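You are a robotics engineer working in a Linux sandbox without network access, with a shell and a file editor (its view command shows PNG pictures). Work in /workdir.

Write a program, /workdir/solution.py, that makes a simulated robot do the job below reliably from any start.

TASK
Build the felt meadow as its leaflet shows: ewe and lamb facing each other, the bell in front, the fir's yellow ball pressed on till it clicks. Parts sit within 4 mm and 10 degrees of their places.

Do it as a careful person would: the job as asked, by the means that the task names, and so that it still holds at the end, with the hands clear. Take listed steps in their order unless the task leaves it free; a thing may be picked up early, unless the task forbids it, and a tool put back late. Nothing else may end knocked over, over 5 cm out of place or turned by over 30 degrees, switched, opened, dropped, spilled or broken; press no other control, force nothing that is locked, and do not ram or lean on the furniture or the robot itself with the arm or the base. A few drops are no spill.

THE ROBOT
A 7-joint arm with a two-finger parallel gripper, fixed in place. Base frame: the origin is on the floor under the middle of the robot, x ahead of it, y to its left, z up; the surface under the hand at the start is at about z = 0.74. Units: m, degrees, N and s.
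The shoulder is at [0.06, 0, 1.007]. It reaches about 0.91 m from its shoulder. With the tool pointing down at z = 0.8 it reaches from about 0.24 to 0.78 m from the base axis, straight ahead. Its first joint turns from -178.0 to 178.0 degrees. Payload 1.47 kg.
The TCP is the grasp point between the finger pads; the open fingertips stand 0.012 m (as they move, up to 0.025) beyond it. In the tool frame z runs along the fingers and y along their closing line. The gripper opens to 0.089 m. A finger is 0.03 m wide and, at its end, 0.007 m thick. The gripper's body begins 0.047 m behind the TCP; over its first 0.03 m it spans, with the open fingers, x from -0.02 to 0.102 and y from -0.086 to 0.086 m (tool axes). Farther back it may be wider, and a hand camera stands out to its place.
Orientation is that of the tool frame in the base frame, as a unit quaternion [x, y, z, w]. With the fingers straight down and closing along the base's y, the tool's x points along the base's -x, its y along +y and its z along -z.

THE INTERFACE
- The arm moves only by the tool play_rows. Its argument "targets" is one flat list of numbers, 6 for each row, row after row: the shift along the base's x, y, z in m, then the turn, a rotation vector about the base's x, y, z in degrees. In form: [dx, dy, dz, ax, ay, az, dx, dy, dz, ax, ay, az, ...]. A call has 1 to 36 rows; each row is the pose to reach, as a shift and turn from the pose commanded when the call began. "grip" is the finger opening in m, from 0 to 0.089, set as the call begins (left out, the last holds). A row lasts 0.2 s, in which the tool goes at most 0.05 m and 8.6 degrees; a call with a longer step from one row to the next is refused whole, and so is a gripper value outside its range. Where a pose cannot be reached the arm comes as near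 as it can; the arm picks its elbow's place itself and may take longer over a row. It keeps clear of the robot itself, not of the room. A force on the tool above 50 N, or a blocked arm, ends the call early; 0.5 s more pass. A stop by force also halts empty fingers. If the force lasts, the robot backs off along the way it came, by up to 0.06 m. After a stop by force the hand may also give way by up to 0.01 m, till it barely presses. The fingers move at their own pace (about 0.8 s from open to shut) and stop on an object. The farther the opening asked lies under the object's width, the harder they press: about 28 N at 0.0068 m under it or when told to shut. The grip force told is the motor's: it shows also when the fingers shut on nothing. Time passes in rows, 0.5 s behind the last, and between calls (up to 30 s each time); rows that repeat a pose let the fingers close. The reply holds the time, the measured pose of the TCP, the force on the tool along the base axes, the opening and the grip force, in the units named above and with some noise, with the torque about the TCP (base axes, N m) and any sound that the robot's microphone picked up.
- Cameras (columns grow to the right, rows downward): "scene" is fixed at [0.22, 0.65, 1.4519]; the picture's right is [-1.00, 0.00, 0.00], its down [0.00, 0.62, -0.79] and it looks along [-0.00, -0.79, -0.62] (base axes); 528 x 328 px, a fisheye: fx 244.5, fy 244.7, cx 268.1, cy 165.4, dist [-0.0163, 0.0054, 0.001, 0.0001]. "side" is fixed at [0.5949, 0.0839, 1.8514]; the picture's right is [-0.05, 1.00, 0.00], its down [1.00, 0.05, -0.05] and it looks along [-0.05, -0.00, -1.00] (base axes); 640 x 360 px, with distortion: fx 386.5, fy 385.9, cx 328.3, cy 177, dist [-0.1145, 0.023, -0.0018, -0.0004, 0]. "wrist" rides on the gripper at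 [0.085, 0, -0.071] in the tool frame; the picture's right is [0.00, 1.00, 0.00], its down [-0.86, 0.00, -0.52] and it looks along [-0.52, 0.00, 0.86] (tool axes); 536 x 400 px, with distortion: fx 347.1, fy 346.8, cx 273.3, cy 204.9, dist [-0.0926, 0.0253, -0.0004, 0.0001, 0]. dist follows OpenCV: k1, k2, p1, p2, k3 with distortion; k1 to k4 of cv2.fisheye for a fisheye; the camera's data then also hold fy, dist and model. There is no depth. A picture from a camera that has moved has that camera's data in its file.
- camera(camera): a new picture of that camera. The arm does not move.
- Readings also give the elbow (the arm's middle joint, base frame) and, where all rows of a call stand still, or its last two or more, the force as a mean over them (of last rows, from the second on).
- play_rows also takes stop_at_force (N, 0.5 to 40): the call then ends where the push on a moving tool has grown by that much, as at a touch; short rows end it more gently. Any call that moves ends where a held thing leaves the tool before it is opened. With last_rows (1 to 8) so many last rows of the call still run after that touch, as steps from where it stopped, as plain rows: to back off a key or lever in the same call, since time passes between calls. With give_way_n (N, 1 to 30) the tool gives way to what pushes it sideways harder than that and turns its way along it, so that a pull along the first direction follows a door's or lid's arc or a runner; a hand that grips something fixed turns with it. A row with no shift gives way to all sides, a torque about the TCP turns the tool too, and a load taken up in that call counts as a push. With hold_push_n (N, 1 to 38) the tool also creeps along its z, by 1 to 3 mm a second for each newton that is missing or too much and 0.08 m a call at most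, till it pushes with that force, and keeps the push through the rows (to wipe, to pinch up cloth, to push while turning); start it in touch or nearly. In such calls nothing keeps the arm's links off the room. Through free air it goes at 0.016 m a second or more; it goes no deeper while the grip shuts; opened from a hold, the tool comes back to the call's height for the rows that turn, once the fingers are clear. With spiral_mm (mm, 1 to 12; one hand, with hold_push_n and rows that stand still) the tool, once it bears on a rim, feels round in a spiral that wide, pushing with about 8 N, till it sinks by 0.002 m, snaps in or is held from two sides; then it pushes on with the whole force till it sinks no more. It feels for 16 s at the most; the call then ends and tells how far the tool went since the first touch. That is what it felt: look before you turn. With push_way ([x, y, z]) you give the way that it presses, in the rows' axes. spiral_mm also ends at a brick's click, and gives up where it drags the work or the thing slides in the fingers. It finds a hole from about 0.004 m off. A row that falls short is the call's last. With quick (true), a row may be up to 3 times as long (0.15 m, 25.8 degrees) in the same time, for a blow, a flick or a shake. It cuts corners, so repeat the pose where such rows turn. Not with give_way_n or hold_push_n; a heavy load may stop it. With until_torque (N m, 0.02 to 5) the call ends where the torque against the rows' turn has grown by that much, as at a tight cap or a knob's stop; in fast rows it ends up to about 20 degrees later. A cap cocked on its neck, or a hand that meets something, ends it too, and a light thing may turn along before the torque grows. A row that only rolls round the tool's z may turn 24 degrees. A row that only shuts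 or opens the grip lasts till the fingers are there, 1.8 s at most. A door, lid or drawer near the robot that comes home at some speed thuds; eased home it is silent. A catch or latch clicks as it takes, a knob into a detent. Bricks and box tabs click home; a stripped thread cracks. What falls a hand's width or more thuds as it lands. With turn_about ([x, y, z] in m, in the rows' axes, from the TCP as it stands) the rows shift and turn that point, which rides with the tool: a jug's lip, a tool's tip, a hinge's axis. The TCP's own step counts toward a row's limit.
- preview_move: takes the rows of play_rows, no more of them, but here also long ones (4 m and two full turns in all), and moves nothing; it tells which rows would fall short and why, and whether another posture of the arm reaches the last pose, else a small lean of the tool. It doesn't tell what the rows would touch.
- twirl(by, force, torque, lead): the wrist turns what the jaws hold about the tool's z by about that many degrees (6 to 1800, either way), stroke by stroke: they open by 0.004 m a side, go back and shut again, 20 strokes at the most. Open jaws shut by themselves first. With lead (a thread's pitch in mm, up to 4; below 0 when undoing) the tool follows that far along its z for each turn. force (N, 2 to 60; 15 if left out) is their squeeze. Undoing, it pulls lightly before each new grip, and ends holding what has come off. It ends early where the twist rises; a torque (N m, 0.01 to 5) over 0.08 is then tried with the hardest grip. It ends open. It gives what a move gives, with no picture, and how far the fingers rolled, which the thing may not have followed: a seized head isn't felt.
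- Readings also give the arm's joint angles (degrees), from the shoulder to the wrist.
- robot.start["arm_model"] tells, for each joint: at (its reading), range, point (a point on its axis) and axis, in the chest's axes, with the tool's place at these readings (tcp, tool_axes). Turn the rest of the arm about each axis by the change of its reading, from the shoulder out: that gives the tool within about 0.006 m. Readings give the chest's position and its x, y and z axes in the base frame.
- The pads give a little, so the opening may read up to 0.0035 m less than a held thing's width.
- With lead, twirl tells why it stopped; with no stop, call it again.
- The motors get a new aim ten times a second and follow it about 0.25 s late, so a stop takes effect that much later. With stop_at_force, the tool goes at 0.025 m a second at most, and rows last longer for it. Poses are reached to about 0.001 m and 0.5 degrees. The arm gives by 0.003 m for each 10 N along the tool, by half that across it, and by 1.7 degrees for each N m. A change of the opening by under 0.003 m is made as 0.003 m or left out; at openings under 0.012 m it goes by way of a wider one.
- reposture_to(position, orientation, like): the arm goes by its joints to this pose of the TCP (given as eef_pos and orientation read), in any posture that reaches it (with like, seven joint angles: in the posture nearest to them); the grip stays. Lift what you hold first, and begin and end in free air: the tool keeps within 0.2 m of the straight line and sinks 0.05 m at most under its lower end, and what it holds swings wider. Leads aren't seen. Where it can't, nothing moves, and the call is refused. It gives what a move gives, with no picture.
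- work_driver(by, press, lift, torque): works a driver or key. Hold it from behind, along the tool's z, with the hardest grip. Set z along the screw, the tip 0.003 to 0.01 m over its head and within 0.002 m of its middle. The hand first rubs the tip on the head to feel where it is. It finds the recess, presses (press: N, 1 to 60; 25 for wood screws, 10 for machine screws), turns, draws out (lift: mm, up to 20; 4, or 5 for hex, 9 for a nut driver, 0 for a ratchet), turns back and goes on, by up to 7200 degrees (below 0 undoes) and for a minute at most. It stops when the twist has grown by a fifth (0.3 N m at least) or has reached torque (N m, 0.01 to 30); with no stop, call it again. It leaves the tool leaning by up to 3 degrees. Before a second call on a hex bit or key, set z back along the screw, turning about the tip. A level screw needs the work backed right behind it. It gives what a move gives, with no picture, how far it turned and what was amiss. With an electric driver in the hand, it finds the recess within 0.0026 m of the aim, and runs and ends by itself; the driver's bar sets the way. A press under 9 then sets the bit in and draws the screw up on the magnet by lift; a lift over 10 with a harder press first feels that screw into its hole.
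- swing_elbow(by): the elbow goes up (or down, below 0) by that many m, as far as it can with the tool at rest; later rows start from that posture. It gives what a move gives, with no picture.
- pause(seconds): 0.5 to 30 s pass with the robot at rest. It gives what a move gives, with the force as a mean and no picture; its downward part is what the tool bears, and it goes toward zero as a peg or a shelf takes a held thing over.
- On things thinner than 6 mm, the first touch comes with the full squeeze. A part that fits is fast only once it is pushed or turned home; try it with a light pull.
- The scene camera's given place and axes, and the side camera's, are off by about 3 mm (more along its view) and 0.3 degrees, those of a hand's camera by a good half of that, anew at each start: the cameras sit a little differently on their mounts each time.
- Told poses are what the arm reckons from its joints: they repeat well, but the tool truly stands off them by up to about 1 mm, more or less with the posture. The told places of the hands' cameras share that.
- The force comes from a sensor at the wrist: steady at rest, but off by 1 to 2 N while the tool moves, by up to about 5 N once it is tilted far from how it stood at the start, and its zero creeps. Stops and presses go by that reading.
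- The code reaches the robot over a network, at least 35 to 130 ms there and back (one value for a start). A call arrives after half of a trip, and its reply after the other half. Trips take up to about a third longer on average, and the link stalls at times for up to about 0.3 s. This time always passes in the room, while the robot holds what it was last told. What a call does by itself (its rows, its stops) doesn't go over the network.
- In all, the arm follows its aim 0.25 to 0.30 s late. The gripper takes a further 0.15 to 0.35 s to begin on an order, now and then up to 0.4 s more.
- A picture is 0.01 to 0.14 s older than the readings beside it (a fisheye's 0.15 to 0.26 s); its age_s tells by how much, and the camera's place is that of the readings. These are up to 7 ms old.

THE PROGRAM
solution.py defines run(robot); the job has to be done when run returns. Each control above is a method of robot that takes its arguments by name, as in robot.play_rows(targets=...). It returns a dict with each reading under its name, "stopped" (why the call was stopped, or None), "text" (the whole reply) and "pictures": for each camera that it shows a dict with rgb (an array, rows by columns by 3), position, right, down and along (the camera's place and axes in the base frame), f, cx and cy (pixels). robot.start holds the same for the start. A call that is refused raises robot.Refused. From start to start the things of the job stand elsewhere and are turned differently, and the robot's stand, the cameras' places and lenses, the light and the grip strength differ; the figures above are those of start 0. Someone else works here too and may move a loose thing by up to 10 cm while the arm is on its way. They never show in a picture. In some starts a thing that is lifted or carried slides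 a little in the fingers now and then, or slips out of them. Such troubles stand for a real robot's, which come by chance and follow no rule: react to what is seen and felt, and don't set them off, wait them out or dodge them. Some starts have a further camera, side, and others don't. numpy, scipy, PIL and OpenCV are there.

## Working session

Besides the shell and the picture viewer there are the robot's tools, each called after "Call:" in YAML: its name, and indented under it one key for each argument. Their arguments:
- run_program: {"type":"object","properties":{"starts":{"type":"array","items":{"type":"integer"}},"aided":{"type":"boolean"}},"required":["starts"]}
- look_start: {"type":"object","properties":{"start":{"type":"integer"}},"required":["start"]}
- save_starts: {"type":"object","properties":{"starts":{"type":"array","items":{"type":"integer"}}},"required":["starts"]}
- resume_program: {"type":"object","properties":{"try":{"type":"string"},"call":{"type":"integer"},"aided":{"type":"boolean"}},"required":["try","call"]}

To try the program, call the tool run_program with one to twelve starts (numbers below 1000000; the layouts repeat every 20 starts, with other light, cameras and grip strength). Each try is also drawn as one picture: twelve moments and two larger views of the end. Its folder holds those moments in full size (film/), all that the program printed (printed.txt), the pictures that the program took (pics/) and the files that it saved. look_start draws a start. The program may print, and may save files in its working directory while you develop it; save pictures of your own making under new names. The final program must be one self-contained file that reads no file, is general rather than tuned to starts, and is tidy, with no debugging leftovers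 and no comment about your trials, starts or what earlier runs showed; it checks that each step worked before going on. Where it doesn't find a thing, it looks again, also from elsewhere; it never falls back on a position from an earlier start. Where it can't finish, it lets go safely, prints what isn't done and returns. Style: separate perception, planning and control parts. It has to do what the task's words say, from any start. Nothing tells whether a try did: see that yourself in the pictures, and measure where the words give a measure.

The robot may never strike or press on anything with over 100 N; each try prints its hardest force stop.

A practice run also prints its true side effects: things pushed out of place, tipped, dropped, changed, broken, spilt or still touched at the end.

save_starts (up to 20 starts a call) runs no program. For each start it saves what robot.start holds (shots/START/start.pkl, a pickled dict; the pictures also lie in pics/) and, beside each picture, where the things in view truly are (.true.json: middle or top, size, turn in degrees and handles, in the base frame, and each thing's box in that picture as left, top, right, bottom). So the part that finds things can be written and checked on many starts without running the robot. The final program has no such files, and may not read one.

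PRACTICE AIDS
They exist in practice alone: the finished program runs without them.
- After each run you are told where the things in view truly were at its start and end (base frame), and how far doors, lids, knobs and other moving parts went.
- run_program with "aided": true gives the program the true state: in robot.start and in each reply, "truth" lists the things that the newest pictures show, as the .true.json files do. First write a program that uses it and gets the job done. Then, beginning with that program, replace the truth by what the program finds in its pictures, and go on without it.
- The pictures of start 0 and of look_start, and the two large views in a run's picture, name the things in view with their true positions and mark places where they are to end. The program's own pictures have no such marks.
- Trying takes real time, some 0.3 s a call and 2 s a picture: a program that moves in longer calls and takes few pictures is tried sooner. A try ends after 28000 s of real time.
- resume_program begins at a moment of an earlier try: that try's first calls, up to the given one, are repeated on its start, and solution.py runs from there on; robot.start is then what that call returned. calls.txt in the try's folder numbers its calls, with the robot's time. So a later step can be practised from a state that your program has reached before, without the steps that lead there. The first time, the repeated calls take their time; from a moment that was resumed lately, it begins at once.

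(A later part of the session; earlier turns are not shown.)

Call:
run_program:
  starts: [225,600,601,602,603,604,605,606,607,608,609,610]
  aided: false

```text
start 225: the program ran to its end; ended at 2146 s after 1356 calls; force stops 0; side effects: none; picture: runs/059_start225/film.png
truly, at the start (base frame, m): meadow slab middle [0.566, 0.311, 0.761], turned -45.0 degrees; black leg middle [0.346, 0.319, 0.779], turned -45.0 degrees; black leg middle [0.377, 0.288, 0.779], turned -45.0 degrees; black leg middle [0.408, 0.257, 0.779], turned -45.0 degrees; black leg middle [0.439, 0.226, 0.779], turned -45.0 degrees; ewe body middle [0.418, 0.582, 0.785], turned 47.0 degrees; ewe head middle [0.337, 0.505, 0.763], turned 106.0 degrees; bell collar middle [0.4, 0.457, 0.76], turned -35.0 degrees; tail pompom middle [0.445, 0.531, 0.757], turned 22.0 degrees; brown leg middle [0.48, 0.185, 0.774], turned -45.0 degrees; brown leg middle [0.511, 0.154, 0.774], turned -45.0 degrees; brown leg middle [0.542, 0.123, 0.774], turned -45.0 degrees; brown leg middle [0.573, 0.091, 0.774], turned -45.0 degrees; lamb body middle [0.622, 0.015, 0.775], turned 17.0 degrees; lamb head middle [0.264, 0.397, 0.761], turned 123.0 degrees; fir trunk middle [0.672, 0.092, 0.816], turned -45.0 degrees
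truly, at the end (base frame, m): meadow slab middle [0.566, 0.312, 0.761], turned -45.0 degrees; ewe body middle [0.516, 0.39, 0.838], turned -45.0 degrees; ewe head middle [0.542, 0.365, 0.877], turned -45.0 degrees; bell collar middle [0.539, 0.368, 0.859], turned -44.0 degrees; tail pompom middle [0.492, 0.414, 0.86], turned -58.0 degrees; lamb body middle [0.564, 0.256, 0.818], turned 135.0 degrees; lamb head middle [0.541, 0.28, 0.844], turned 134.0 degrees; fir trunk middle [0.532, 0.648, 0.786], turned -44.0 degrees; largest fir tier middle [0.552, 0.658, 0.766], turned -36.0 degrees; large fir tier middle [0.537, 0.642, 0.763], turned -68.0 degrees; small fir tier middle [0.622, 0.038, 0.759], turned -97.0 degrees; smallest fir tier middle [0.704, 0.128, 0.759], turned 175.0 degrees; felt top ball middle [0.74, 0.021, 0.758], turned -36.0 degrees; purple project board middle [0.537, 0.283, 0.753], turned -45.0 degrees; red buttons drawer middle [0.958, -0.102, 0.818], slid to 0.0 (shut 0.0, open 0.129); red beads drawer middle [0.958, -0.102, 0.91], slid to 0.0 (shut 0.0, open 0.129)
truly, parts that move: red buttons drawer slides from 0 (shut) to 129 (open) mm: 0 at the start, 0 to 0 on the way, 0 at the end; red beads drawer slides from 0 (shut) to 129 (open) mm: 0 at the start, 0 to 0 on the way, 0 at the end
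all tier: the trunk is not where it was
Trouble with the small tier: the trunk is not where it was
Trouble with the small tier: the trunk is not where it was
Trouble with the small tier: the trunk is not where it was
Trouble with the small tier: the trunk is not where it was
Trouble with the small tier: the trunk is not where it was
Trouble with the small tier: the trunk is not where it was
Trouble with the small tier: the trunk is not where it was
Trouble with the small tier: the trunk is not where it was
Trouble with the small tier: the trunk is not where it was
Stopped: the small tier could not be put in its place
Not done: small tier, smallest tier, yellow ball
[2146s c1342] END cpu 227

start 600: the program ran to its end; ended at 937 s after 558 calls; force stops 0; side effects: none; picture: runs/059_start600/film.png
truly, at the start (base frame, m): meadow slab middle [0.566, 0.17, 0.761], turned -45.0 degrees; black leg middle [0.346, 0.178, 0.779], turned -45.0 degrees; black leg middle [0.377, 0.147, 0.779], turned -45.0 degrees; black leg middle [0.408, 0.115, 0.779], turned -45.0 degrees; black leg middle [0.439, 0.084, 0.779], turned -45.0 degrees; ewe body middle [0.4, 0.443, 0.785], turned 157.0 degrees; ewe head middle [0.307, 0.394, 0.763], turned -164.0 degrees; bell collar middle [0.4, 0.316, 0.76], turned -35.0 degrees; tail pompom middle [0.37, 0.231, 0.757], turned -113.0 degrees; brown leg middle [0.48, 0.043, 0.774], turned -45.0 degrees; brown leg middle [0.511, 0.012, 0.774], turned -45.0 degrees; brown leg middle [0.542, -0.019, 0.774], turned -45.0 degrees; brown leg middle [0.573, -0.05, 0.774], turned -45.0 degrees; lamb body middle [0.712, -0.208, 0.773], turned -79.0 degrees; lamb head middle [0.221, 0.346, 0.759], turned 1.0 degrees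; fir trunk middle [0.672, -0.049, 0.816], turned -45.0 degrees
truly, at the end (base frame, m): meadow slab middle [0.566, 0.17, 0.761], turned -45.0 degrees; black leg middle [0.509, 0.273, 0.785], turned -30.0 degrees; black leg middle [0.523, 0.222, 0.785], turned -45.0 degrees; black leg middle [0.542, 0.241, 0.785], turned -15.0 degrees; ewe body middle [0.516, 0.248, 0.838], turned -44.0 degrees; ewe head middle [0.542, 0.223, 0.877], turned -44.0 degrees; bell collar middle [0.539, 0.226, 0.859], turned -44.0 degrees; tail pompom middle [0.492, 0.272, 0.86], turned -124.0 degrees; brown leg middle [0.557, 0.136, 0.78], turned -31.0 degrees; brown leg middle [0.582, 0.112, 0.78], turned -30.0 degrees; lamb body middle [0.564, 0.115, 0.818], turned 135.0 degrees; lamb head middle [0.54, 0.138, 0.844], turned 134.0 degrees; fir trunk middle [0.67, 0.116, 0.822], turned -31.0 degrees; largest fir tier middle [0.67, 0.116, 0.805], turned -27.0 degrees; large fir tier middle [0.67, 0.116, 0.825], turned -41.0 degrees; small fir tier middle [0.67, 0.116, 0.845], turned 97.0 degrees
The meadow is built.
[937s c558] END cpu 74

start 601: the program ran to its end; ended at 1892 s after 685 calls; force stops 0; side effects: fm lamb head on the floor; picture: runs/059_start601/film.png
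truly, at the start (base frame, m): meadow slab middle [0.566, 0.241, 0.761], turned -45.0 degrees; black leg middle [0.346, 0.248, 0.779], turned -45.0 degrees; black leg middle [0.377, 0.217, 0.779], turned -45.0 degrees; black leg middle [0.408, 0.186, 0.779], turned -45.0 degrees; black leg middle [0.439, 0.155, 0.779], turned -45.0 degrees; ewe body middle [0.448, 0.471, 0.785], turned 22.0 degrees; ewe head middle [0.351, 0.511, 0.763], turned -179.0 degrees; bell collar middle [0.4, 0.386, 0.76], turned -35.0 degrees; tail pompom middle [0.324, 0.277, 0.757], turned 149.0 degrees; brown leg middle [0.48, 0.114, 0.774], turned -45.0 degrees; brown leg middle [0.511, 0.083, 0.774], turned -45.0 degrees; brown leg middle [0.542, 0.052, 0.774], turned -45.0 degrees; brown leg middle [0.573, 0.021, 0.774], turned -45.0 degrees; lamb body middle [0.665, -0.127, 0.775], turned -68.0 degrees; lamb head middle [0.235, 0.386, 0.761], turned -44.0 degrees; fir trunk middle [0.672, 0.021, 0.816], turned -45.0 degrees
truly, at the end (base frame, m): meadow slab middle [0.566, 0.241, 0.761], turned -45.0 degrees; black leg middle [0.49, 0.325, 0.785], turned -60.0 degrees; black leg middle [0.509, 0.344, 0.785], turned -30.0 degrees; black leg middle [0.542, 0.312, 0.785], turned 0.0 degrees; ewe body middle [0.516, 0.319, 0.838], turned -45.0 degrees; ewe head middle [0.541, 0.293, 0.877], turned -45.0 degrees; bell collar middle [0.539, 0.296, 0.859], turned -46.0 degrees; tail pompom middle [0.493, 0.343, 0.86], turned 156.0 degrees; brown leg middle [0.582, 0.182, 0.78], turned -31.0 degrees; lamb body middle [0.564, 0.186, 0.818], turned 135.0 degrees; lamb head middle [0.191, 0.71, 0.012], turned 145.0 degrees; fir trunk middle [0.672, 0.021, 0.816], turned -45.0 degrees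; largest fir tier middle [0.781, 0.018, 0.759], turned -45.0 degrees; large fir tier middle [0.494, 0.028, 0.759], turned -52.0 degrees; small fir tier middle [0.909, 0.068, 0.758], turned 35.0 degrees; smallest fir tier middle [0.705, 0.113, 0.759], turned 46.0 degrees
uble with the lamb's head: the lamb's head is not where it was
Trouble with the lamb's head: the lamb's head is not where it was
Trouble with the lamb's head: the lamb's head is not where it was
Trouble with the lamb's head: the lamb's head is not where it was
Trouble with the lamb's head: the lamb's head is not where it was
Trouble with the lamb's head: the lamb's head is not where it was
Trouble with the lamb's head: the lamb's head is not where it was
Trouble with the lamb's head: the lamb's head is not where it was
Stopped: the lamb's head could not be put in its place
Not done: lamb's head, trunk, largest tier, large tier, small tier, smallest tier, yellow ball
[1892s c683] END cpu 972

start 602: the program ran to its end; ended at 934 s after 562 calls; force stops 0; side effects: none; picture: runs/059_start602/film.png
truly, at the start (base frame, m): meadow slab middle [0.53, 0.417, 0.761], turned -45.0 degrees; black leg middle [0.31, 0.425, 0.779], turned -45.0 degrees; black leg middle [0.341, 0.394, 0.779], turned -45.0 degrees; black leg middle [0.373, 0.363, 0.779], turned -45.0 degrees; black leg middle [0.404, 0.332, 0.779], turned -45.0 degrees; ewe body middle [0.424, 0.62, 0.785], turned -120.0 degrees; ewe head middle [0.291, 0.715, 0.76], turned 139.0 degrees; bell collar middle [0.364, 0.563, 0.76], turned -35.0 degrees; tail pompom middle [0.329, 0.459, 0.757], turned -53.0 degrees; brown leg middle [0.445, 0.291, 0.774], turned -45.0 degrees; brown leg middle [0.476, 0.26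, 0.774], turned -45.0 degrees; brown leg middle [0.507, 0.229, 0.774], turned -45.0 degrees; brown leg middle [0.538, 0.197, 0.774], turned -45.0 degrees; lamb body middle [0.66, 0.065, 0.775], turned -101.0 degrees; lamb head middle [0.298, 0.512, 0.761], turned 138.0 degrees; fir trunk middle [0.636, 0.198, 0.816], turned -45.0 degrees
truly, at the end (base frame, m): meadow slab middle [0.53, 0.417, 0.761], turned -45.0 degrees; black leg middle [0.455, 0.502, 0.785], turned -60.0 degrees; ewe body middle [0.481, 0.496, 0.838], turned -45.0 degrees; ewe head middle [0.506, 0.471, 0.877], turned -45.0 degrees; bell collar middle [0.503, 0.473, 0.859], turned -45.0 degrees; tail pompom middle [0.457, 0.52, 0.86], turned -67.0 degrees; brown leg middle [0.507, 0.369, 0.78], turned -45.0 degrees; brown leg middle [0.521, 0.384, 0.78], turned 0.0 degrees; lamb body middle [0.529, 0.362, 0.818], turned 135.0 degrees; lamb head middle [0.506, 0.385, 0.844], turned 134.0 degrees; fir trunk middle [0.635, 0.363, 0.822], turned -31.0 degrees; largest fir tier middle [0.635, 0.363, 0.805], turned -37.0 degrees; large fir tier middle [0.635, 0.364, 0.825], turned -78.0 degrees; small fir tier middle [0.635, 0.363, 0.845], turned -73.0 degrees; smallest fir tier middle [0.635, 0.364, 0.865], turned 60.0 degrees; felt top ball middle [0.635, 0.363, 0.885], turned -127.0 degrees
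The meadow is built.
[934s c561] END cpu 75

start 603: the program ran to its end; ended at 912 s after 563 calls; force stops 0; side effects: none; picture: runs/059_start603/film.png
truly, at the start (base frame, m): meadow slab middle [0.456, 0.318, 0.761], turned 140.0 degrees; black leg middle [0.204, 0.319, 0.779], turned -45.0 degrees; black leg middle [0.235, 0.288, 0.779], turned -45.0 degrees; black leg middle [0.266, 0.257, 0.779], turned -45.0 degrees; black leg middle [0.298, 0.226, 0.779], turned -45.0 degrees; ewe body middle [0.257, 0.604, 0.785], turned 141.0 degrees; ewe head middle [0.12, 0.538, 0.759], turned -104.0 degrees; bell collar middle [0.258, 0.457, 0.76], turned -35.0 degrees; tail pompom middle [0.208, 0.45, 0.757], turned 158.0 degrees; brown leg middle [0.339, 0.185, 0.774], turned -45.0 degrees; brown leg middle [0.37, 0.154, 0.774], turned -45.0 degrees; brown leg middle [0.401, 0.122, 0.774], turned -45.0 degrees; brown leg middle [0.432, 0.091, 0.774], turned -45.0 degrees; lamb body middle [0.53, -0.041, 0.775], turned 160.0 degrees; lamb head middle [0.081, 0.45, 0.761], turned -42.0 degrees; fir trunk middle [0.53, 0.092, 0.816], turned -45.0 degrees
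truly, at the end (base frame, m): meadow slab middle [0.456, 0.318, 0.761], turned 140.0 degrees; black leg middle [0.503, 0.27, 0.785], turned -54.0 degrees; black leg middle [0.486, 0.249, 0.785], turned -53.0 degrees; ewe body middle [0.512, 0.245, 0.838], turned 140.0 degrees; ewe head middle [0.484, 0.268, 0.877], turned 140.0 degrees; bell collar middle [0.488, 0.266, 0.859], turned 140.0 degrees; tail pompom middle [0.539, 0.223, 0.86], turned 119.0 degrees; lamb body middle [0.453, 0.373, 0.818], turned -40.0 degrees; lamb head middle [0.478, 0.352, 0.844], turned -40.0 degrees; fir trunk middle [0.348, 0.363, 0.822], turned -9.0 degrees; largest fir tier middle [0.348, 0.363, 0.805], turned -3.0 degrees; large fir tier middle [0.347, 0.363, 0.825], turned -14.0 degrees; small fir tier middle [0.347, 0.363, 0.845], turned -93.0 degrees; smallest fir tier middle [0.347, 0.363, 0.865], turned -21.0 degrees; felt top ball middle [0.348, 0.363, 0.885], turned -8.0 degrees; leaflet middle [0.593, 0.511, 0.873], turned -46.0 degrees
The meadow is built.
[912s c563] END cpu 68

start 604: the program ran to its end; ended at 911 s after 557 calls; force stops 0; side effects: none; picture: runs/059_start604/film.png
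truly, at the start (base frame, m): meadow slab middle [0.46, 0.276, 0.761], turned -45.0 degrees; black leg middle [0.24, 0.284, 0.779], turned -45.0 degrees; black leg middle [0.271, 0.253, 0.779], turned -45.0 degrees; black leg middle [0.302, 0.221, 0.779], turned -45.0 degrees; black leg middle [0.333, 0.19, 0.779], turned -45.0 degrees; ewe body middle [0.284, 0.569, 0.785], turned -19.0 degrees; ewe head middle [0.176, 0.529, 0.756], turned 41.0 degrees; bell collar middle [0.294, 0.422, 0.76], turned -35.0 degrees; tail pompom middle [0.29, 0.364, 0.757], turned -8.0 degrees; brown leg middle [0.374, 0.149, 0.774], turned -45.0 degrees; brown leg middle [0.405, 0.118, 0.774], turned -45.0 degrees; brown leg middle [0.436, 0.087, 0.774], turned -45.0 degrees; brown leg middle [0.467, 0.056, 0.774], turned -45.0 degrees; lamb body middle [0.571, -0.115, 0.775], turned 66.0 degrees; lamb head middle [0.207, 0.339, 0.761], turned -60.0 degrees; fir trunk middle [0.566, 0.057, 0.816], turned -45.0 degrees
truly, at the end (base frame, m): meadow slab middle [0.46, 0.276, 0.761], turned -45.0 degrees; black leg middle [0.384, 0.36, 0.785], turned -59.0 degrees; black leg middle [0.403, 0.38, 0.785], turned -45.0 degrees; black leg middle [0.417, 0.328, 0.785], turned -45.0 degrees; black leg middle [0.436, 0.347, 0.785], turned -15.0 degrees; ewe body middle [0.411, 0.353, 0.838], turned -44.0 degrees; ewe head middle [0.436, 0.329, 0.877], turned -44.0 degrees; bell collar middle [0.434, 0.332, 0.859], turned -44.0 degrees; tail pompom middle [0.386, 0.377, 0.86], turned -15.0 degrees; brown leg middle [0.436, 0.228, 0.78], turned -46.0 degrees; brown leg middle [0.451, 0.243, 0.78], turned 0.0 degrees; brown leg middle [0.461, 0.203, 0.78], turned -31.0 degrees; brown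 leg middle [0.476, 0.218, 0.78], turned -30.0 degrees; lamb body middle [0.458, 0.221, 0.818], turned 135.0 degrees; lamb head middle [0.435, 0.244, 0.844], turned 135.0 degrees; fir trunk middle [0.564, 0.222, 0.822], turned -30.0 degrees
The meadow is built.
[910s c557] END cpu 83

start 605: the program ran to its end; ended at 931 s after 568 calls; force stops 0; side effects: none; picture: runs/059_start605/film.png
truly, at the start (base frame, m): meadow slab middle [0.566, 0.311, 0.761], turned -45.0 degrees; black leg middle [0.346, 0.319, 0.779], turned -45.0 degrees; black leg middle [0.377, 0.288, 0.779], turned -45.0 degrees; black leg middle [0.408, 0.257, 0.779], turned -45.0 degrees; black leg middle [0.439, 0.226, 0.779], turned -45.0 degrees; ewe body middle [0.418, 0.582, 0.785], turned 47.0 degrees; ewe head middle [0.337, 0.505, 0.763], turned 106.0 degrees; bell collar middle [0.4, 0.457, 0.76], turned -35.0 degrees; tail pompom middle [0.445, 0.531, 0.757], turned 22.0 degrees; brown leg middle [0.48, 0.185, 0.774], turned -45.0 degrees; brown leg middle [0.511, 0.154, 0.774], turned -45.0 degrees; brown leg middle [0.542, 0.123, 0.774], turned -45.0 degrees; brown leg middle [0.573, 0.091, 0.774], turned -45.0 degrees; lamb body middle [0.622, 0.015, 0.775], turned 17.0 degrees; lamb head middle [0.264, 0.397, 0.761], turned 123.0 degrees; fir trunk middle [0.672, 0.092, 0.816], turned -45.0 degrees
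truly, at the end (base frame, m): meadow slab middle [0.566, 0.311, 0.761], turned -45.0 degrees; black leg middle [0.49, 0.396, 0.785], turned -57.0 degrees; black leg middle [0.509, 0.415, 0.785], turned -46.0 degrees; black leg middle [0.523, 0.363, 0.785], turned -45.0 degrees; black leg middle [0.542, 0.382, 0.785], turned -15.0 degrees; ewe body middle [0.516, 0.389, 0.838], turned -45.0 degrees; ewe head middle [0.542, 0.364, 0.877], turned -44.0 degrees; bell collar middle [0.538, 0.367, 0.859], turned -45.0 degrees; tail pompom middle [0.492, 0.413, 0.86], turned 7.0 degrees; brown leg middle [0.557, 0.278, 0.78], turned -1.0 degrees; brown leg middle [0.582, 0.253, 0.78], turned -49.0 degrees; lamb body middle [0.565, 0.257, 0.818], turned 135.0 degrees; lamb head middle [0.541, 0.28, 0.844], turned 135.0 degrees; fir trunk middle [0.669, 0.257, 0.822], turned -31.0 degrees; largest fir tier middle [0.67, 0.257, 0.805], turned -37.0 degrees; large fir tier middle [0.67, 0.257, 0.825], turned -17.0 degrees
Trouble with the brown leg: stopped in row 1: the held thing left the tool; the commanded pose is now the measured one
The meadow is built.
[931s c566] END cpu 68

start 606: the program ran to its end; ended at 943 s after 568 calls; force stops 0; side effects: none; picture: runs/059_start606/film.png
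truly, at the start (base frame, m): meadow slab middle [0.495, 0.311, 0.761], turned -45.0 degrees; black leg middle [0.275, 0.319, 0.779], turned -45.0 degrees; black leg middle [0.306, 0.288, 0.779], turned -45.0 degrees; black leg middle [0.337, 0.257, 0.779], turned -45.0 degrees; black leg middle [0.368, 0.226, 0.779], turned -45.0 degrees; ewe body middle [0.35, 0.555, 0.785], turned -37.0 degrees; ewe head middle [0.179, 0.475, 0.763], turned -14.0 degrees; bell collar middle [0.329, 0.457, 0.76], turned -35.0 degrees; tail pompom middle [0.297, 0.413, 0.757], turned 4.0 degrees; brown leg middle [0.409, 0.185, 0.774], turned -45.0 degrees; brown leg middle [0.44, 0.154, 0.774], turned -45.0 degrees; brown leg middle [0.472, 0.123, 0.774], turned -45.0 degrees; brown leg middle [0.503, 0.091, 0.774], turned -45.0 degrees; lamb body middle [0.594, -0.044, 0.775], turned 156.0 degrees; lamb head middle [0.272, 0.621, 0.757], turned -72.0 degrees; fir trunk middle [0.601, 0.092, 0.816], turned -45.0 degrees
truly, at the end (base frame, m): meadow slab middle [0.495, 0.311, 0.761], turned -45.0 degrees; black leg middle [0.438, 0.415, 0.785], turned -31.0 degrees; ewe body middle [0.445, 0.389, 0.838], turned -45.0 degrees; ewe head middle [0.471, 0.364, 0.877], turned -44.0 degrees; bell collar middle [0.468, 0.367, 0.859], turned -45.0 degrees; tail pompom middle [0.421, 0.413, 0.86], turned 12.0 degrees; brown leg middle [0.486, 0.278, 0.78], turned 0.0 degrees; brown leg middle [0.511, 0.254, 0.78], turned -30.0 degrees; lamb body middle [0.493, 0.256, 0.818], turned 135.0 degrees; lamb head middle [0.47, 0.279, 0.844], turned 135.0 degrees; fir trunk middle [0.599, 0.257, 0.822], turned -30.0 degrees; largest fir tier middle [0.599, 0.257, 0.805], turned -29.0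 degrees; large fir tier middle [0.599, 0.257, 0.825], turned 34.0 degrees; small fir tier middle [0.599, 0.258, 0.845], turned -61.0 degrees; smallest fir tier middle [0.6, 0.258, 0.865], turned -28.0 degrees; felt top ball middle [0.599, 0.257, 0.885], turned -18.0 degrees
The meadow is built.
[943s c568] END cpu 98

start 607: the program ran to its end; ended at 860 s after 530 calls; force stops 0; side effects: none; picture: runs/059_start607/film.png
truly, at the start (base frame, m): meadow slab middle [0.566, 0.311, 0.761], turned -45.0 degrees; black leg middle [0.346, 0.319, 0.779], turned -45.0 degrees; black leg middle [0.377, 0.288, 0.779], turned -45.0 degrees; black leg middle [0.408, 0.257, 0.779], turned -45.0 degrees; black leg middle [0.439, 0.226, 0.779], turned -45.0 degrees; ewe body middle [0.375, 0.598, 0.785], turned -167.0 degrees; ewe head middle [0.256, 0.494, 0.763], turned -40.0 degrees; bell collar middle [0.4, 0.457, 0.76], turned -35.0 degrees; tail pompom middle [0.457, 0.509, 0.757], turned -154.0 degrees; brown leg middle [0.48, 0.185, 0.774], turned -45.0 degrees; brown leg middle [0.511, 0.154, 0.774], turned -45.0 degrees; brown leg middle [0.542, 0.123, 0.774], turned -45.0 degrees; brown leg middle [0.573, 0.091, 0.774], turned -45.0 degrees; lamb body middle [0.737, -0.021, 0.775], turned 88.0 degrees; lamb head middle [0.354, 0.393, 0.761], turned 134.0 degrees; fir trunk middle [0.672, 0.092, 0.816], turned -45.0 degrees
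truly, at the end (base frame, m): meadow slab middle [0.566, 0.311, 0.761], turned -45.0 degrees; black leg middle [0.49, 0.396, 0.785], turned -60.0 degrees; black leg middle [0.509, 0.415, 0.785], turned -45.0 degrees; black leg middle [0.523, 0.363, 0.785], turned -45.0 degrees; black leg middle [0.542, 0.382, 0.785], turned -30.0 degrees; ewe body middle [0.516, 0.389, 0.838], turned -45.0 degrees; ewe head middle [0.542, 0.364, 0.877], turned -45.0 degrees; bell collar middle [0.538, 0.367, 0.859], turned -46.0 degrees; tail pompom middle [0.492, 0.413, 0.86], turned -174.0 degrees; brown leg middle [0.557, 0.278, 0.78], turned 1.0 degrees; brown leg middle [0.582, 0.253, 0.78], turned -31.0 degrees; lamb body middle [0.565, 0.256, 0.818], turned 134.0 degrees; lamb head middle [0.542, 0.28, 0.844], turned 134.0 degrees; largest fir tier middle [0.67, 0.257, 0.805], turned -35.0 degrees; large fir tier middle [0.671, 0.257, 0.825], turned 78.0 degrees; small fir tier middle [0.671, 0.257, 0.845], turned 82.0 degrees
Trouble with the tail pompom: the tail pompom is not where it was
The meadow is built.
[860s c530] END cpu 66

start 608: the program ran to its end; ended at 897 s after 542 calls; force stops 0; side effects: none; picture: runs/059_start608/film.png
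truly, at the start (base frame, m): meadow slab middle [0.46, 0.346, 0.761], turned -45.0 degrees; black leg middle [0.24, 0.354, 0.779], turned -45.0 degrees; black leg middle [0.271, 0.323, 0.779], turned -45.0 degrees; black leg middle [0.302, 0.292, 0.779], turned -45.0 degrees; black leg middle [0.333, 0.261, 0.779], turned -45.0 degrees; ewe body middle [0.267, 0.648, 0.785], turned 171.0 degrees; ewe head middle [0.358, 0.557, 0.763], turned 10.0 degrees; bell collar middle [0.294, 0.492, 0.76], turned -35.0 degrees; tail pompom middle [0.093, 0.543, 0.748], turned 38.0 degrees; brown leg middle [0.374, 0.22, 0.774], turned -45.0 degrees; brown leg middle [0.405, 0.189, 0.774], turned -45.0 degrees; brown leg middle [0.436, 0.158, 0.774], turned -45.0 degrees; brown leg middle [0.467, 0.127, 0.774], turned -45.0 degrees; lamb body middle [0.513, 0.015, 0.775], turned -89.0 degrees; lamb head middle [0.184, 0.434, 0.761], turned -119.0 degrees; fir trunk middle [0.566, 0.127, 0.816], turned -45.0 degrees
truly, at the end (base frame, m): meadow slab middle [0.46, 0.347, 0.761], turned -45.0 degrees; black leg middle [0.384, 0.431, 0.785], turned -60.0 degrees; black leg middle [0.403, 0.45, 0.785], turned -45.0 degrees; black leg middle [0.417, 0.398, 0.785], turned -59.0 degrees; black leg middle [0.436, 0.418, 0.785], turned -30.0 degrees; ewe body middle [0.41, 0.424, 0.838], turned -45.0 degrees; ewe head middle [0.436, 0.399, 0.877], turned -43.0 degrees; bell collar middle [0.433, 0.402, 0.859], turned -46.0 degrees; tail pompom middle [0.386, 0.448, 0.86], turned -37.0 degrees; brown leg middle [0.451, 0.313, 0.78], turned -30.0 degrees; brown leg middle [0.476, 0.288, 0.78], turned -31.0 degrees; lamb body middle [0.458, 0.291, 0.818], turned 135.0 degrees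; lamb head middle [0.434, 0.314, 0.844], turned 135.0 degrees; fir trunk middle [0.564, 0.292, 0.822], turned -30.0 degrees; largest fir tier middle [0.564, 0.292, 0.805], turned -25.0 degrees; large fir tier middle [0.565, 0.292, 0.825], turned -30.0 degrees
The meadow is built.
[897s c542] END cpu 68

start 609: the program ran to its end; ended at 843 s after 514 calls; force stops 0; side effects: none; picture: runs/059_start609/film.png
truly, at the start (base frame, m): meadow slab middle [0.429, -0.088, 0.761], turned 89.0 degrees; black leg middle [0.32, 0.081, 0.779], turned -90.0 degrees; black leg middle [0.32, 0.037, 0.779], turned -90.0 degrees; black leg middle [0.32, -0.007, 0.779], turned -90.0 degrees; black leg middle [0.32, -0.051, 0.779], turned -90.0 degrees; ewe body middle [0.543, 0.236, 0.785], turned -103.0 degrees; ewe head middle [0.453, 0.216, 0.763], turned -102.0 degrees; bell collar middle [0.456, 0.14, 0.76], turned -80.0 degrees; tail pompom middle [0.56, 0.101, 0.757], turned -142.0 degrees; brown leg middle [0.32, -0.109, 0.774], turned -90.0 degrees; brown leg middle [0.32, -0.153, 0.774], turned -90.0 degrees; brown leg middle [0.32, -0.197, 0.774], turned -90.0 degrees; brown leg middle [0.32, -0.241, 0.774], turned -90.0 degrees; lamb body middle [0.276, -0.363, 0.775], turned -48.0 degrees; lamb head middle [0.371, 0.274, 0.761], turned 118.0 degrees; fir trunk middle [0.39, -0.31, 0.816], turned -90.0 degrees
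truly, at the end (base frame, m): meadow slab middle [0.429, -0.088, 0.761], turned 89.0 degrees; black leg middle [0.42, -0.201, 0.785], turned -136.0 degrees; black leg middle [0.393, -0.2, 0.785], turned -91.0 degrees; black leg middle [0.421, -0.155, 0.785], turned -106.0 degrees; black leg middle [0.394, -0.154, 0.785], turned -105.0 degrees; ewe body middle [0.408, -0.178, 0.838], turned 88.0 degrees; ewe head middle [0.409, -0.142, 0.877], turned 88.0 degrees; bell collar middle [0.409, -0.146, 0.859], turned 88.0 degrees; tail pompom middle [0.406, -0.212, 0.86], turned 163.0 degrees; brown leg middle [0.48, -0.037, 0.78], turned -46.0 degrees; brown leg middle [0.46, -0.036, 0.78], turned -77.0 degrees; lamb body middle [0.47, -0.051, 0.818], turned -92.0 degrees; lamb head middle [0.469, -0.084, 0.844], turned -91.0 degrees; fir trunk middle [0.396, 0.025, 0.822], turned -47.0 degrees; largest fir tier middle [0.396, 0.026, 0.805], turned -46.0 degrees; large fir tier middle [0.397, 0.025, 0.825], turned -83.0 degrees
The meadow is built.
[843s c514] END cpu 65

start 610: the program ran to its end; ended at 890 s after 545 calls; force stops 0; side effects: none; picture: runs/059_start610/film.png
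truly, at the start (base frame, m): meadow slab middle [0.46, 0.276, 0.761], turned -45.0 degrees; black leg middle [0.24, 0.284, 0.779], turned -45.0 degrees; black leg middle [0.271, 0.253, 0.779], turned -45.0 degrees; black leg middle [0.302, 0.221, 0.779], turned -45.0 degrees; black leg middle [0.333, 0.19, 0.779], turned -45.0 degrees; ewe body middle [0.268, 0.539, 0.785], turned 141.0 degrees; ewe head middle [0.124, 0.431, 0.763], turned -73.0 degrees; bell collar middle [0.294, 0.422, 0.76], turned -35.0 degrees; tail pompom middle [0.235, 0.441, 0.757], turned 128.0 degrees; brown leg middle [0.374, 0.149, 0.774], turned -45.0 degrees; brown leg middle [0.405, 0.118, 0.774], turned -45.0 degrees; brown leg middle [0.436, 0.087, 0.774], turned -45.0 degrees; brown leg middle [0.467, 0.056, 0.774], turned -45.0 degrees; lamb body middle [0.573, -0.081, 0.775], turned -62.0 degrees; lamb head middle [0.175, 0.375, 0.761], turned 158.0 degrees; fir trunk middle [0.566, 0.057, 0.816], turned -45.0 degrees
truly, at the end (base frame, m): meadow slab middle [0.46, 0.276, 0.761], turned -45.0 degrees; black leg middle [0.403, 0.38, 0.785], turned -44.0 degrees; ewe body middle [0.41, 0.354, 0.838], turned -44.0 degrees; ewe head middle [0.436, 0.329, 0.877], turned -44.0 degrees; bell collar middle [0.433, 0.332, 0.859], turned -45.0 degrees; tail pompom middle [0.386, 0.377, 0.86], turned 116.0 degrees; brown leg middle [0.451, 0.242, 0.78], turned 15.0 degrees; brown leg middle [0.476, 0.218, 0.78], turned -32.0 degrees; lamb body middle [0.458, 0.221, 0.818], turned 135.0 degrees; lamb head middle [0.435, 0.244, 0.844], turned 133.0 degrees; fir trunk middle [0.564, 0.222, 0.822], turned -30.0 degrees; largest fir tier middle [0.564, 0.222, 0.805], turned -36.0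 degrees; large fir tier middle [0.564, 0.222, 0.825], turned -40.0 degrees; small fir tier middle [0.564, 0.222, 0.845], turned -116.0 degrees; smallest fir tier middle [0.565, 0.222, 0.865], turned -66.0 degrees; felt top ball middle [0.564, 0.222, 0.885], turned -101.0 degrees
Trouble with the brown leg: stopped in row 6: the held thing left the tool; the commanded pose is now the measured one
The meadow is built.
[890s c545] END cpu 77
```

```bash
cd /workdir && grep -n "TAKE trunk" runs/059_start225/log.txt | head; awk '/TAKE trunk/{f=1} f' runs/059_start225/log.txt | cut -c1-200 | head -90
```

```text
119:[755s c450] TAKE trunk h0 at[0.  0.  6.7] ang[-36.5   0.1  -0.1] w7.9 gf28.3 
[755s c450] TAKE trunk h0 at[0.  0.  6.7] ang[-36.5   0.1  -0.1] w7.9 gf28.3 
[757s c452]   v86 held d[ 0. -0.  0.] r[-0.2  0.3  0. ] m0.84/0.75/0.81 
[757s c452]   v86 base  d[-0.4  0.1  0. ] r[ 0.   0.  -0.2] m0.57/0.98/0.63
[768s c459]   insert True short0.0 T[18.9, 5.8] ang[-37.    0.1   0.4] F[-0.3  0.   0.2]
[776s c464]   v87 seated trunk ok d[0.2 0.3 0.8] r[-0.4 -0.2 -0. ] m0.96/0.71/0.87 
[782s c466]   v88 update largest tier True d[0.1 0.1 0. ] tilt0 m1.00/0.99/0.96 
[785s c469]    raise the largest tier is not where it was ['build', 'work_on', 'step', 'approach', 'update']
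Trouble with the largest tier: the largest tier is not where it was
[793s c473]   v90 update largest tier True d[ 0.7 -1.4 -0. ] tilt0 m1.00/0.99/0.96 
[796s c476]   v91 update largest tier True d[-0.2 -0.1  0. ] tilt0 m1.00/0.99/0.95 m1.00/0.98/0.90 
[808s c483] TAKE largest tier h0 at[ 0.   0.  18.8] ang[-59.   -7.5  -0. ] w56.3 gf27.4 
[810s c485]   v92 held d[-0.4  0.  -0.1] r[ 0.1 -1.3  0. ] m0.97/0.97/0.86 
[810s c485]   v92 base  d[ 0.9 -0.5  0. ] r[0.1 0.4 0. ] m0.82/0.72/0.86
[823s c489]   insert True short22.3 T[] ang[-51.5  -8.1  -0.3] F[ 0.1 -0.4  0.2]
[830s c494]   v93 seated largest tier ok d[-0.4 -0.2 -0.4] r[-0.  -0.2 -0. ] m0.91/0.98/0.88 
[836s c496]   v94 update large tier True d[ 0.6 -0.1 -0. ] tilt0 m1.00/0.98/0.96 
[839s c499]   v95 update large tier True d[-0.3  0.1  0. ] tilt0 m1.00/0.98/0.92 m1.00/0.99/0.92 
[850s c506] TAKE large tier h0 at[-4.   0.  20.3] ang[  5.7 -15.   -0. ] w48.8 gf28.4 
[852s c508]   v96 held d[-0.6 -0.1 -0.3] r[ 0. -1. -0.] m0.96/0.93/0.89 
[852s c508]   v96 base  d[ 0.1 -0.1  0. ] r[0.1 0.1 0. ] m0.27/0.96/0.88
[866s c513]   insert True short0.4 T[] ang[  7.9 -15.7   0.5] F[ 0.1 -0.5 -0.6]
[873s c518]   v97 seated large tier ok d[ 0.8  0.3 -0.3] r[ 0.5  0.3 -0. ] m0.91/0.99/0.66 
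[878s c520]   v98 update small tier True d[ 0.6 -0.2 -0.3] tilt20 m1.00/0.98/0.98 
[888s c523]   v99 update small tier True d[-0.  -0.2 -0.2] tilt20 m1.00/0.98/0.97 m1.00/0.98/0.94 
[898s c529] TAKE small tier h0 at[-11.5   0.   21.5] ang[ 24.  -43.5 -19.8] w38.7 gf27.3 park0/24
[906s c533] PARKED
[911s c536]   v100 update small tier True d[-0.3 -0.2  0.5] tilt0 m1.00/0.97/0.94 
[914s c539]   v101 update small tier True d[ 0.1 -0.1 -0. ] tilt0 m1.00/0.97/0.93 m1.00/0.97/0.90 
[924s c545] TAKE small tier h0 at[ 0.  0. 20.] ang[-39.6   0.   -0. ] w39.6 gf27.8 
[926s c547]   v102 held d[-0.5  0.   0.5] r[ 0.  -0.3  0. ] m0.97/0.96/0.78 
[926s c547]   v102 base  d[-0.   0.5  0. ] r[-0.2 -0.  -0. ] m0.35/0.96/0.92
[940s c553]   insert True short0.0 T[3.9] ang[-37.5   0.2  -0.3] F[-0.2  0.2  0.3]
[941s c554]    HEARD : thud
[948s c558]   v103 seated small tier NONE d[ 0.1  0.4 -0.1] r[-0.3  0.2 -0. ] m0.85/0.27/0.13 
[950s c560]   v104 seated small tier NONE d[-0.   0.5 -0.4] r[-0.3 -0.1 -0. ] m0.85/0.14/0.10 
[956s c562]   v105 seated small tier NONE d[ 0.2  0.4 -0.3] r[0.  0.5 0. ] m0.85/0.12/0.10 
[956s c562]    raise the small tier does not sit in its place ['run', 'run', 'build', 'work_on', 'step', 'confirm']
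Trouble with the small tier: the small tier does not sit in its place
[960s c565]   v106 seated small tier NONE d[ 0.2  0.  -0.3] r[ 0.  0. -0.] m0.85/0.00/0.05 
[963s c567]   v107 seated small tier NONE d[ 0.2 -0.1  0. ] r[0.1 0.1 0. ] m0.86/0.00/0.05 
[968s c569]   v108 seated small tier NONE d[-0.2  0.1 -0.7] r[-0.1 -0.2 -0. ] m0.86/0.01/0.08 
[982s c575]   v111 update small tier True d[ 1.6 -0.8  0.1] tilt177 m1.00/0.98/0.97 
[986s c578]   v112 update small tier True d[-0.4  0.  -0.2] tilt179 m1.00/0.97/0.94 m1.00/0.97/0.94 
[998s c584] TAKE small tier h0 at[-4.  0. 20.] ang[-11.4 -59.4  -2. ] w40.0 gf28.0 park75/96
[1014s c585] UNWOUND [ 31. -10.  -1. 115.   0.  70.  -0.]
[1018s c586]    STOP stopped in row 17: the held thing left the tool; the commanded pose is now the measured on [666.   -3.4 801.7] [-0.3 -2.1  1.6] ['step', 'park', 'travel']
[1018s c586]    raise stopped in row 17: the held thing left the tool; the commanded pose is ['park', 'go', 'travel', 'play']
Trouble with the small tier: stopped in row 17: the held thing left the tool; the commanded pose is now the measured one
[1032s c595]   v115 update small tier True d[-0.1 -0.3  0.1] tilt127 m1.00/0.97/0.90 
[1038s c598]   v116 update small tier True d[ 0.1  0.2 -0.1] tilt129 m1.00/0.94/0.83 m1.00/0.92/0.59 
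[1048s c604] TAKE small tier h0 at[ 4.   0.  21.5] ang[-51.2  39.   -0. ] w40.0 gf27.7 park30/96
[1057s c608] PARKED
[1063s c609] UNWOUND [ 31. -10.  -0. 115.   0.  70.  -0.]
[1067s c612]   v117 update small tier True d[ -4.6  -4.8 -11.8] tilt0 m1.00/0.98/0.94 
[1071s c615]   v118 update small tier True d[ 0.2 -0.1 -0. ] tilt0 m1.00/0.97/0.94 m1.00/0.97/0.90 
[1080s c621] TAKE small tier h0 at[ 4.  0. 20.] ang[52.4  0.   0. ] w38.1 gf27.9 
[1083s c623]   v119 held d[-0.5  0.1  0.7] r[-0.  -0.3 -0. ] m0.97/0.95/0.85 
[1083s c623]   v119 base NONE d[-0.4  0.4 -0. ] r[-0.2 -0.2 -0. ] m0.38/0.00/0.06
[1105s c639] SURVEYED
[1108s c641]   v128 held d[-0.3 -0.   0.4] r[ 0.  -0.2  0. ] m0.97/0.97/0.85 
[1108s c641]   v128 base NONE d[ 0.8  1.5 -0. ] r[-0.7  0.3 -0. ] m0.34/0.00/0.06
[1108s c641]    raise the trunk is not where it was ['run', 'run', 'build', 'work_on', 'step', 'put']
Trouble with the small tier: the trunk is not where it was
[1120s c647] PARKED
[1125s c650]   v129 update small tier True d[0.3 1.3 0.8] tilt0 m1.00/0.96/0.95 
[1128s c653]   v130 update small tier True d[ 0.1  0.1 -0. ] tilt0 m1.00/0.97/0.95 m1.00/0.97/0.92 
[1139s c660] TAKE small tier h0 at[-4.  0. 20.] ang[80.4  0.   0. ] w40.0 gf27.9 
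[1142s c662]   v131 held d[-0.3  0.1  0.4] r[ 0.  -0.1 -0. ] m0.97/0.85/0.86 
[1142s c662]   v131 base NONE d[-0.6 -0.1  0. ] r[ 0.  -0.3 -0. ] m0.39/0.00/0.07
[1164s c678] SURVEYED
[1167s c680]   v140 held d[-0.3 -0.1  0.3] r[ 0.  -0.1  0. ] m0.97/0.96/0.85 
[1167s c680]   v140 base NONE d[ 0.8 -2.7 -0. ] r[ 1.2  0.4 -0. ] m0.35/0.00/0.05
[1167s c680]    raise the trunk is not where it was ['run', 'run', 'build', 'work_on', 'step', 'put']
Trouble with the small tier: the trunk is not where it was
[1177s c686] PARKED
[1200s c703] SURVEYED
[1200s c703] stock smalles [228   8] t0; yellow  [329 -43] t0; black l [-115   48] t0; black l [-114   75] t0; black l [-69  48] t0; black l [-68  75] t0; brown l [17 -9] t0; brown l [16 12] t0; brown
[1212s c709]   v151 seated ewe's body ok d[ 0.5 -1.1  0.9] r[ 1.8 -0.3  0.5] m0.67/0.94/0.90 
[1212s c709]   v151 seated lamb's body ok d[-0.7 -1.8  0.1] r[ 0.8 -1.4 -0.5] m0.81/0.87/0.81 
[1212s c709]   v151 seated tail pompom ok d[ 0.3  1.3 -0.8] r[-0.5  0.1  0. ] m1.00/0.94/0.51 
[1212s c709]   v151 seated collar NONE d[1.1 0.2 1. ] r[-0.4  0.1  3.7] m0.05/0.96/0.86 
[1212s c709]   v151 seated ewe's head ok d[0.3 1.4 1. ] r[-1.   0.9 -0.8] m1.00/0.93/0.78 
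[1212s c709]   v151 seated lamb's head ok d[0.8 0.5 1.2] r[-1.6  0.9 -0.6] m1.00/0.90/0.70 
[1212s c709] REVIEWED ['collar', 'small tier', 'smallest tier', 'yellow ball']
[1217s c711]   v152 seated collar ok d[ 0.6  0.8 -0.3] r[-0.5  0.1  0.1] m0.15/0.97/0.92 
[1222s c713]   v153 update small tier True d[0.5 1.7 0.8] tilt0 m1.00/0.97/0.95 
[1225s c716]   v154 update small tier True d[ 0.  -0.2 -0. ] tilt0 m1.00/0.97/0.95 m1.00/0.97/0.91 
[1235s c722] TAKE small tier h0 at[ 4.  0. 20.] ang[58.9  0.   0. ] w39.2 gf27.4 
[1238s c724]   v155 held d[-0.5  0.1  0.4] r[ 0.  -0.2  0. ] m0.97/0.96/0.86 
[1238s c724]   v155 base NONE d[ 0.5 -1.  -0. ] r[0.4 0.2 0. ] m0.38/0.00/0.06
```

```bash
cd /workdir && awk "/seated ewe's head/{f=1} f" runs/059_start601/log.txt | cut -c1-220 | head -40; grep stock runs/059_start601/log.txt | cut -c1-400
```

```text
[490s c311]   v56 seated ewe's head ok d[-0.4  0.6  1.5] r[-0.1 -0.5 -0.1] m0.96/0.96/0.85 
[493s c313]   v57 update lamb's head True d[-0.2 -0.4  0. ] tilt0 m0.98/0.93/0.93 
[499s c316]   v58 update lamb's head True d[-0.1 -0.2 -0. ] tilt0 m0.98/0.94/0.92 m1.00/0.96/0.89 
[512s c325] TAKE lamb's head h0 at[11.5  0.  15.9] ang[-71.7  -0.   -0. ] w22.7 gf27.3 
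[514s c326]    HEARD : thud, thud
[514s c326]    STOP stopped in row 11: the held thing left the tool; the commanded pose is now the measured on [354.8 316.1 870.1] [-0.4  0.1  0.8] ['step', 'put', 'sight', 'travel']
[514s c326]    raise stopped in row 11: the held thing left the tool; the commanded pose is ['sight', 'go', 'travel', 'play']
Trouble with the lamb's head: stopped in row 11: the held thing left the tool; the commanded pose is now the measured one
[516s c327]    HEARD : thud
[588s c345]    raise the lamb's head is not where it was ['build', 'work_on', 'step', 'approach', 'update']
Trouble with the lamb's head: the lamb's head is not where it was
[628s c352]    raise the lamb's head is not where it was ['build', 'work_on', 'step', 'approach', 'update']
Trouble with the lamb's head: the lamb's head is not where it was
[664s c355]   v70 update lamb's head False d[-9.3  2.  -2.7] tilt96 m0.75/0.52/0.64 
[699s c358]    raise the lamb's head is not where it was ['build', 'work_on', 'step', 'approach', 'update']
Trouble with the lamb's head: the lamb's head is not where it was
[720s c360] UNWOUND [ 24. -10.   0. 115.   0.  70.   0.]
[744s c377] SURVEYED
[744s c377] stock largest [310  35] t0; large t [ 100 -161] t0; small t [365 161] t26; smalles [190  48] t0; yellow  [309 -23] t0; black l [-113   48] t0; black l [-112   76] t0; black l [-67  48] t0; black l [-67  76] t
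[786s c383]   v82 seated ewe's body ok d[-1.3 -0.6  0.1] r[ 1.4 -1.2  0.1] m0.69/0.97/0.91 
[786s c383]   v82 seated lamb's body ok d[-0.6 -0.6  0.1] r[ 0.2 -0.4 -0. ] m0.96/0.94/0.90 
[786s c383]   v82 seated tail pompom ok d[ 1.2  0.6 -0.3] r[-0.3  0.4  0. ] m1.00/0.98/0.61 
[786s c383]   v82 seated collar NONE d[ 1.2 -0.1  0.8] r[-0.4  0.4  2.8] m0.10/0.76/0.84 
[786s c383]   v82 seated ewe's head ok d[0.8 0.7 0.7] r[-0.8  1.8 -0. ] m1.00/0.94/0.79 
[786s c383] REVIEWED ['collar', "lamb's head", 'trunk', 'largest tier', 'large tier', 'small tier', 'smallest tier', 'yellow ball']
[790s c385]   v83 seated collar ok d[ 0.9 -0.1 -0.5] r[-0.2  0.2  0.2] m0.15/0.96/0.96 
[852s c401]    raise the lamb's head is not where it was ['build', 'work_on', 'step', 'approach', 'update']
Trouble with the lamb's head: the lamb's head is not where it was
[864s c404]   v92 update lamb's head False d[ -3.9 -20.1 -93.6] tilt83 m0.84/0.54/0.64 
[872s c407]    raise the lamb's head is not where it was ['build', 'work_on', 'step', 'approach', 'update']
Trouble with the lamb's head: the lamb's head is not where it was
[928s c425]    raise the lamb's head is not where it was ['build', 'work_on', 'step', 'approach', 'update']
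Trouble with the lamb's head: the lamb's head is not where it was
[986s c442]    raise the lamb's head is not where it was ['build', 'work_on', 'step', 'approach', 'update']
Trouble with the lamb's head: the lamb's head is not where it was
[1013s c459] SURVEYED
[1013s c459] stock largest [310  35] t0; large t [ 100 -161] t0; small t [365 161] t26; smalles [190  48] t0; yellow  [309 -23] t0; black l [-113   48] t0; black l [-112   75] t0; black l [-67  48] t0; black l [-67  76] 
[1055s c465]   v120 seated ewe's body ok d[-0.9 -0.1 -0.1] r[0.3 0.8 0. ] m0.69/0.94/0.91 
[1055s c465]   v120 seated lamb's body ok d[-0.8 -0.1 -0.2] r[ 0.7 -0.3 -0.5] m0.96/0.94/0.89 
[1055s c465]   v120 seated tail pompom ok d[ 0.3 -0.1 -0.4] r[0.  0.2 0. ] m1.00/0.96/0.61 
[27s c19] stock ewe's b [-245  121] t0; lamb's  [ 333 -151] t0; largest [310  35] t0; large t [ 100 -161] t0; ewe's h [-342   80] t0; small t [365 161] t26; lamb's  [-337  -90] t0; smalles [189  48] t0; yellow  [309 -23] t0; tail po [-197 -106] t0 | on stands 10 mount [ 83.4   2.  -69.5]
[744s c377] stock largest [310  35] t0; large t [ 100 -161] t0; small t [365 161] t26; smalles [190  48] t0; yellow  [309 -23] t0; black l [-113   48] t0; black l [-112   76] t0; black l [-67  48] t0; black l [-67  76] t0; brown l [18 -9] t0; brown l [18 12] t0; brown l [53 -9] t0; brown l [53 12] t0; ewe's b [-89  61] t1; lamb's  [35  1] t1; tail po [-123   62] t1; collar [-62  62] t1; ewe's h [-
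[1013s c459] stock largest [310  35] t0; large t [ 100 -161] t0; small t [365 161] t26; smalles [190  48] t0; yellow  [309 -23] t0; black l [-113   48] t0; black l [-112   75] t0; black l [-67  48] t0; black l [-67  76] t0; brown l [18 -9] t0; brown l [18 12] t0; brown l [53 -9] t0; brown l [53 12] t0; ewe's b [-90  60] t2; lamb's  [35  0] t0; tail po [-124   60] t1; collar [-62  60] t2; ewe's h [
[1251s c528] stock largest [310  35] t0; large t [ 100 -161] t0; small t [365 161] t26; smalles [189  48] t0; yellow  [309 -23] t0; black l [-113   48] t0; black l [-112   75] t0; black l [-67  48] t0; black l [-67  76] t0; brown l [18 -9] t0; brown l [18 12] t0; brown l [53 -9] t0; brown l [53 12] t0; ewe's b [-90  61] t1; lamb's  [35  0] t1; tail po [-124   61] t1; ewe's h [-54  60] t0; collar [
[1587s c608] stock largest [310  35] t0; large t [ 100 -161] t0; small t [365 161] t26; smalles [190  48] t0; yellow  [309 -23] t0; black l [-113   48] t0; black l [-112   76] t0; black l [-67  48] t0; black l [-67  76] t0; brown l [18 -9] t0; brown l [18 12] t0; brown l [53 -9] t0; brown l [53 12] t0; ewe's b [-90  61] t2; lamb's  [35  1] t1; tail po [-124   61] t2; ewe's h [-54  60] t1; collar [
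[1846s c675] stock largest [310  35] t0; large t [ 100 -161] t0; small t [365 161] t26; smalles [190  48] t0; yellow  [309 -23] t0; black l [-113   48] t0; black l [-112   75] t0; black l [-67  48] t0; black l [-67  75] t0; brown l [18 -9] t0; brown l [18 11] t0; brown l [53 -9] t0; brown l [53 11] t0; ewe's b [-90  61] t1; lamb's  [35  1] t0; tail po [-124   61] t1; ewe's h [-54  60] t1; collar [
```

```bash
cd /workdir && cat tmp/v.py; python tmp/v.py 3 0.9 059_start225 97 102 103 104 106 119; grep -n "" runs/059_start225/calls.txt | sed -n 548,562p | cut -c1-420
```

```text
# v.py cols scale RUN n.. [RUN n..]
exec(open('/workdir/dev/lib.py').read())
ims=[]; sc=float(sys.argv[2])
for a in sys.argv[3:]:
    if '_' in a: run=a; continue
    v=shot(run,int(a)); ims.append(cv2.resize(full(v,None,'v'+a)[::-1,::-1] if 0 else full(v,None,'v'+a),None,fx=sc,fy=sc,interpolation=cv2.INTER_AREA))
sheet(ims,int(sys.argv[1]))
548:548 928.6 s play_rows
549:549 930.1 s play_rows
550:550 931.1 s play_rows
551:551 932.1 s play_rows
552:552 933.1 s play_rows
553:553 940.1 s play_rows
554:554 941.4 s play_rows
555:555 942.6 s play_rows
556:556 946.1 s play_rows
557:557 947.5 s play_rows
558:558 947.6 s camera
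559:559 950.5 s play_rows
560:560 950.5 s camera
561:561 956.1 s play_rows
562:562 956.2 s camera
```

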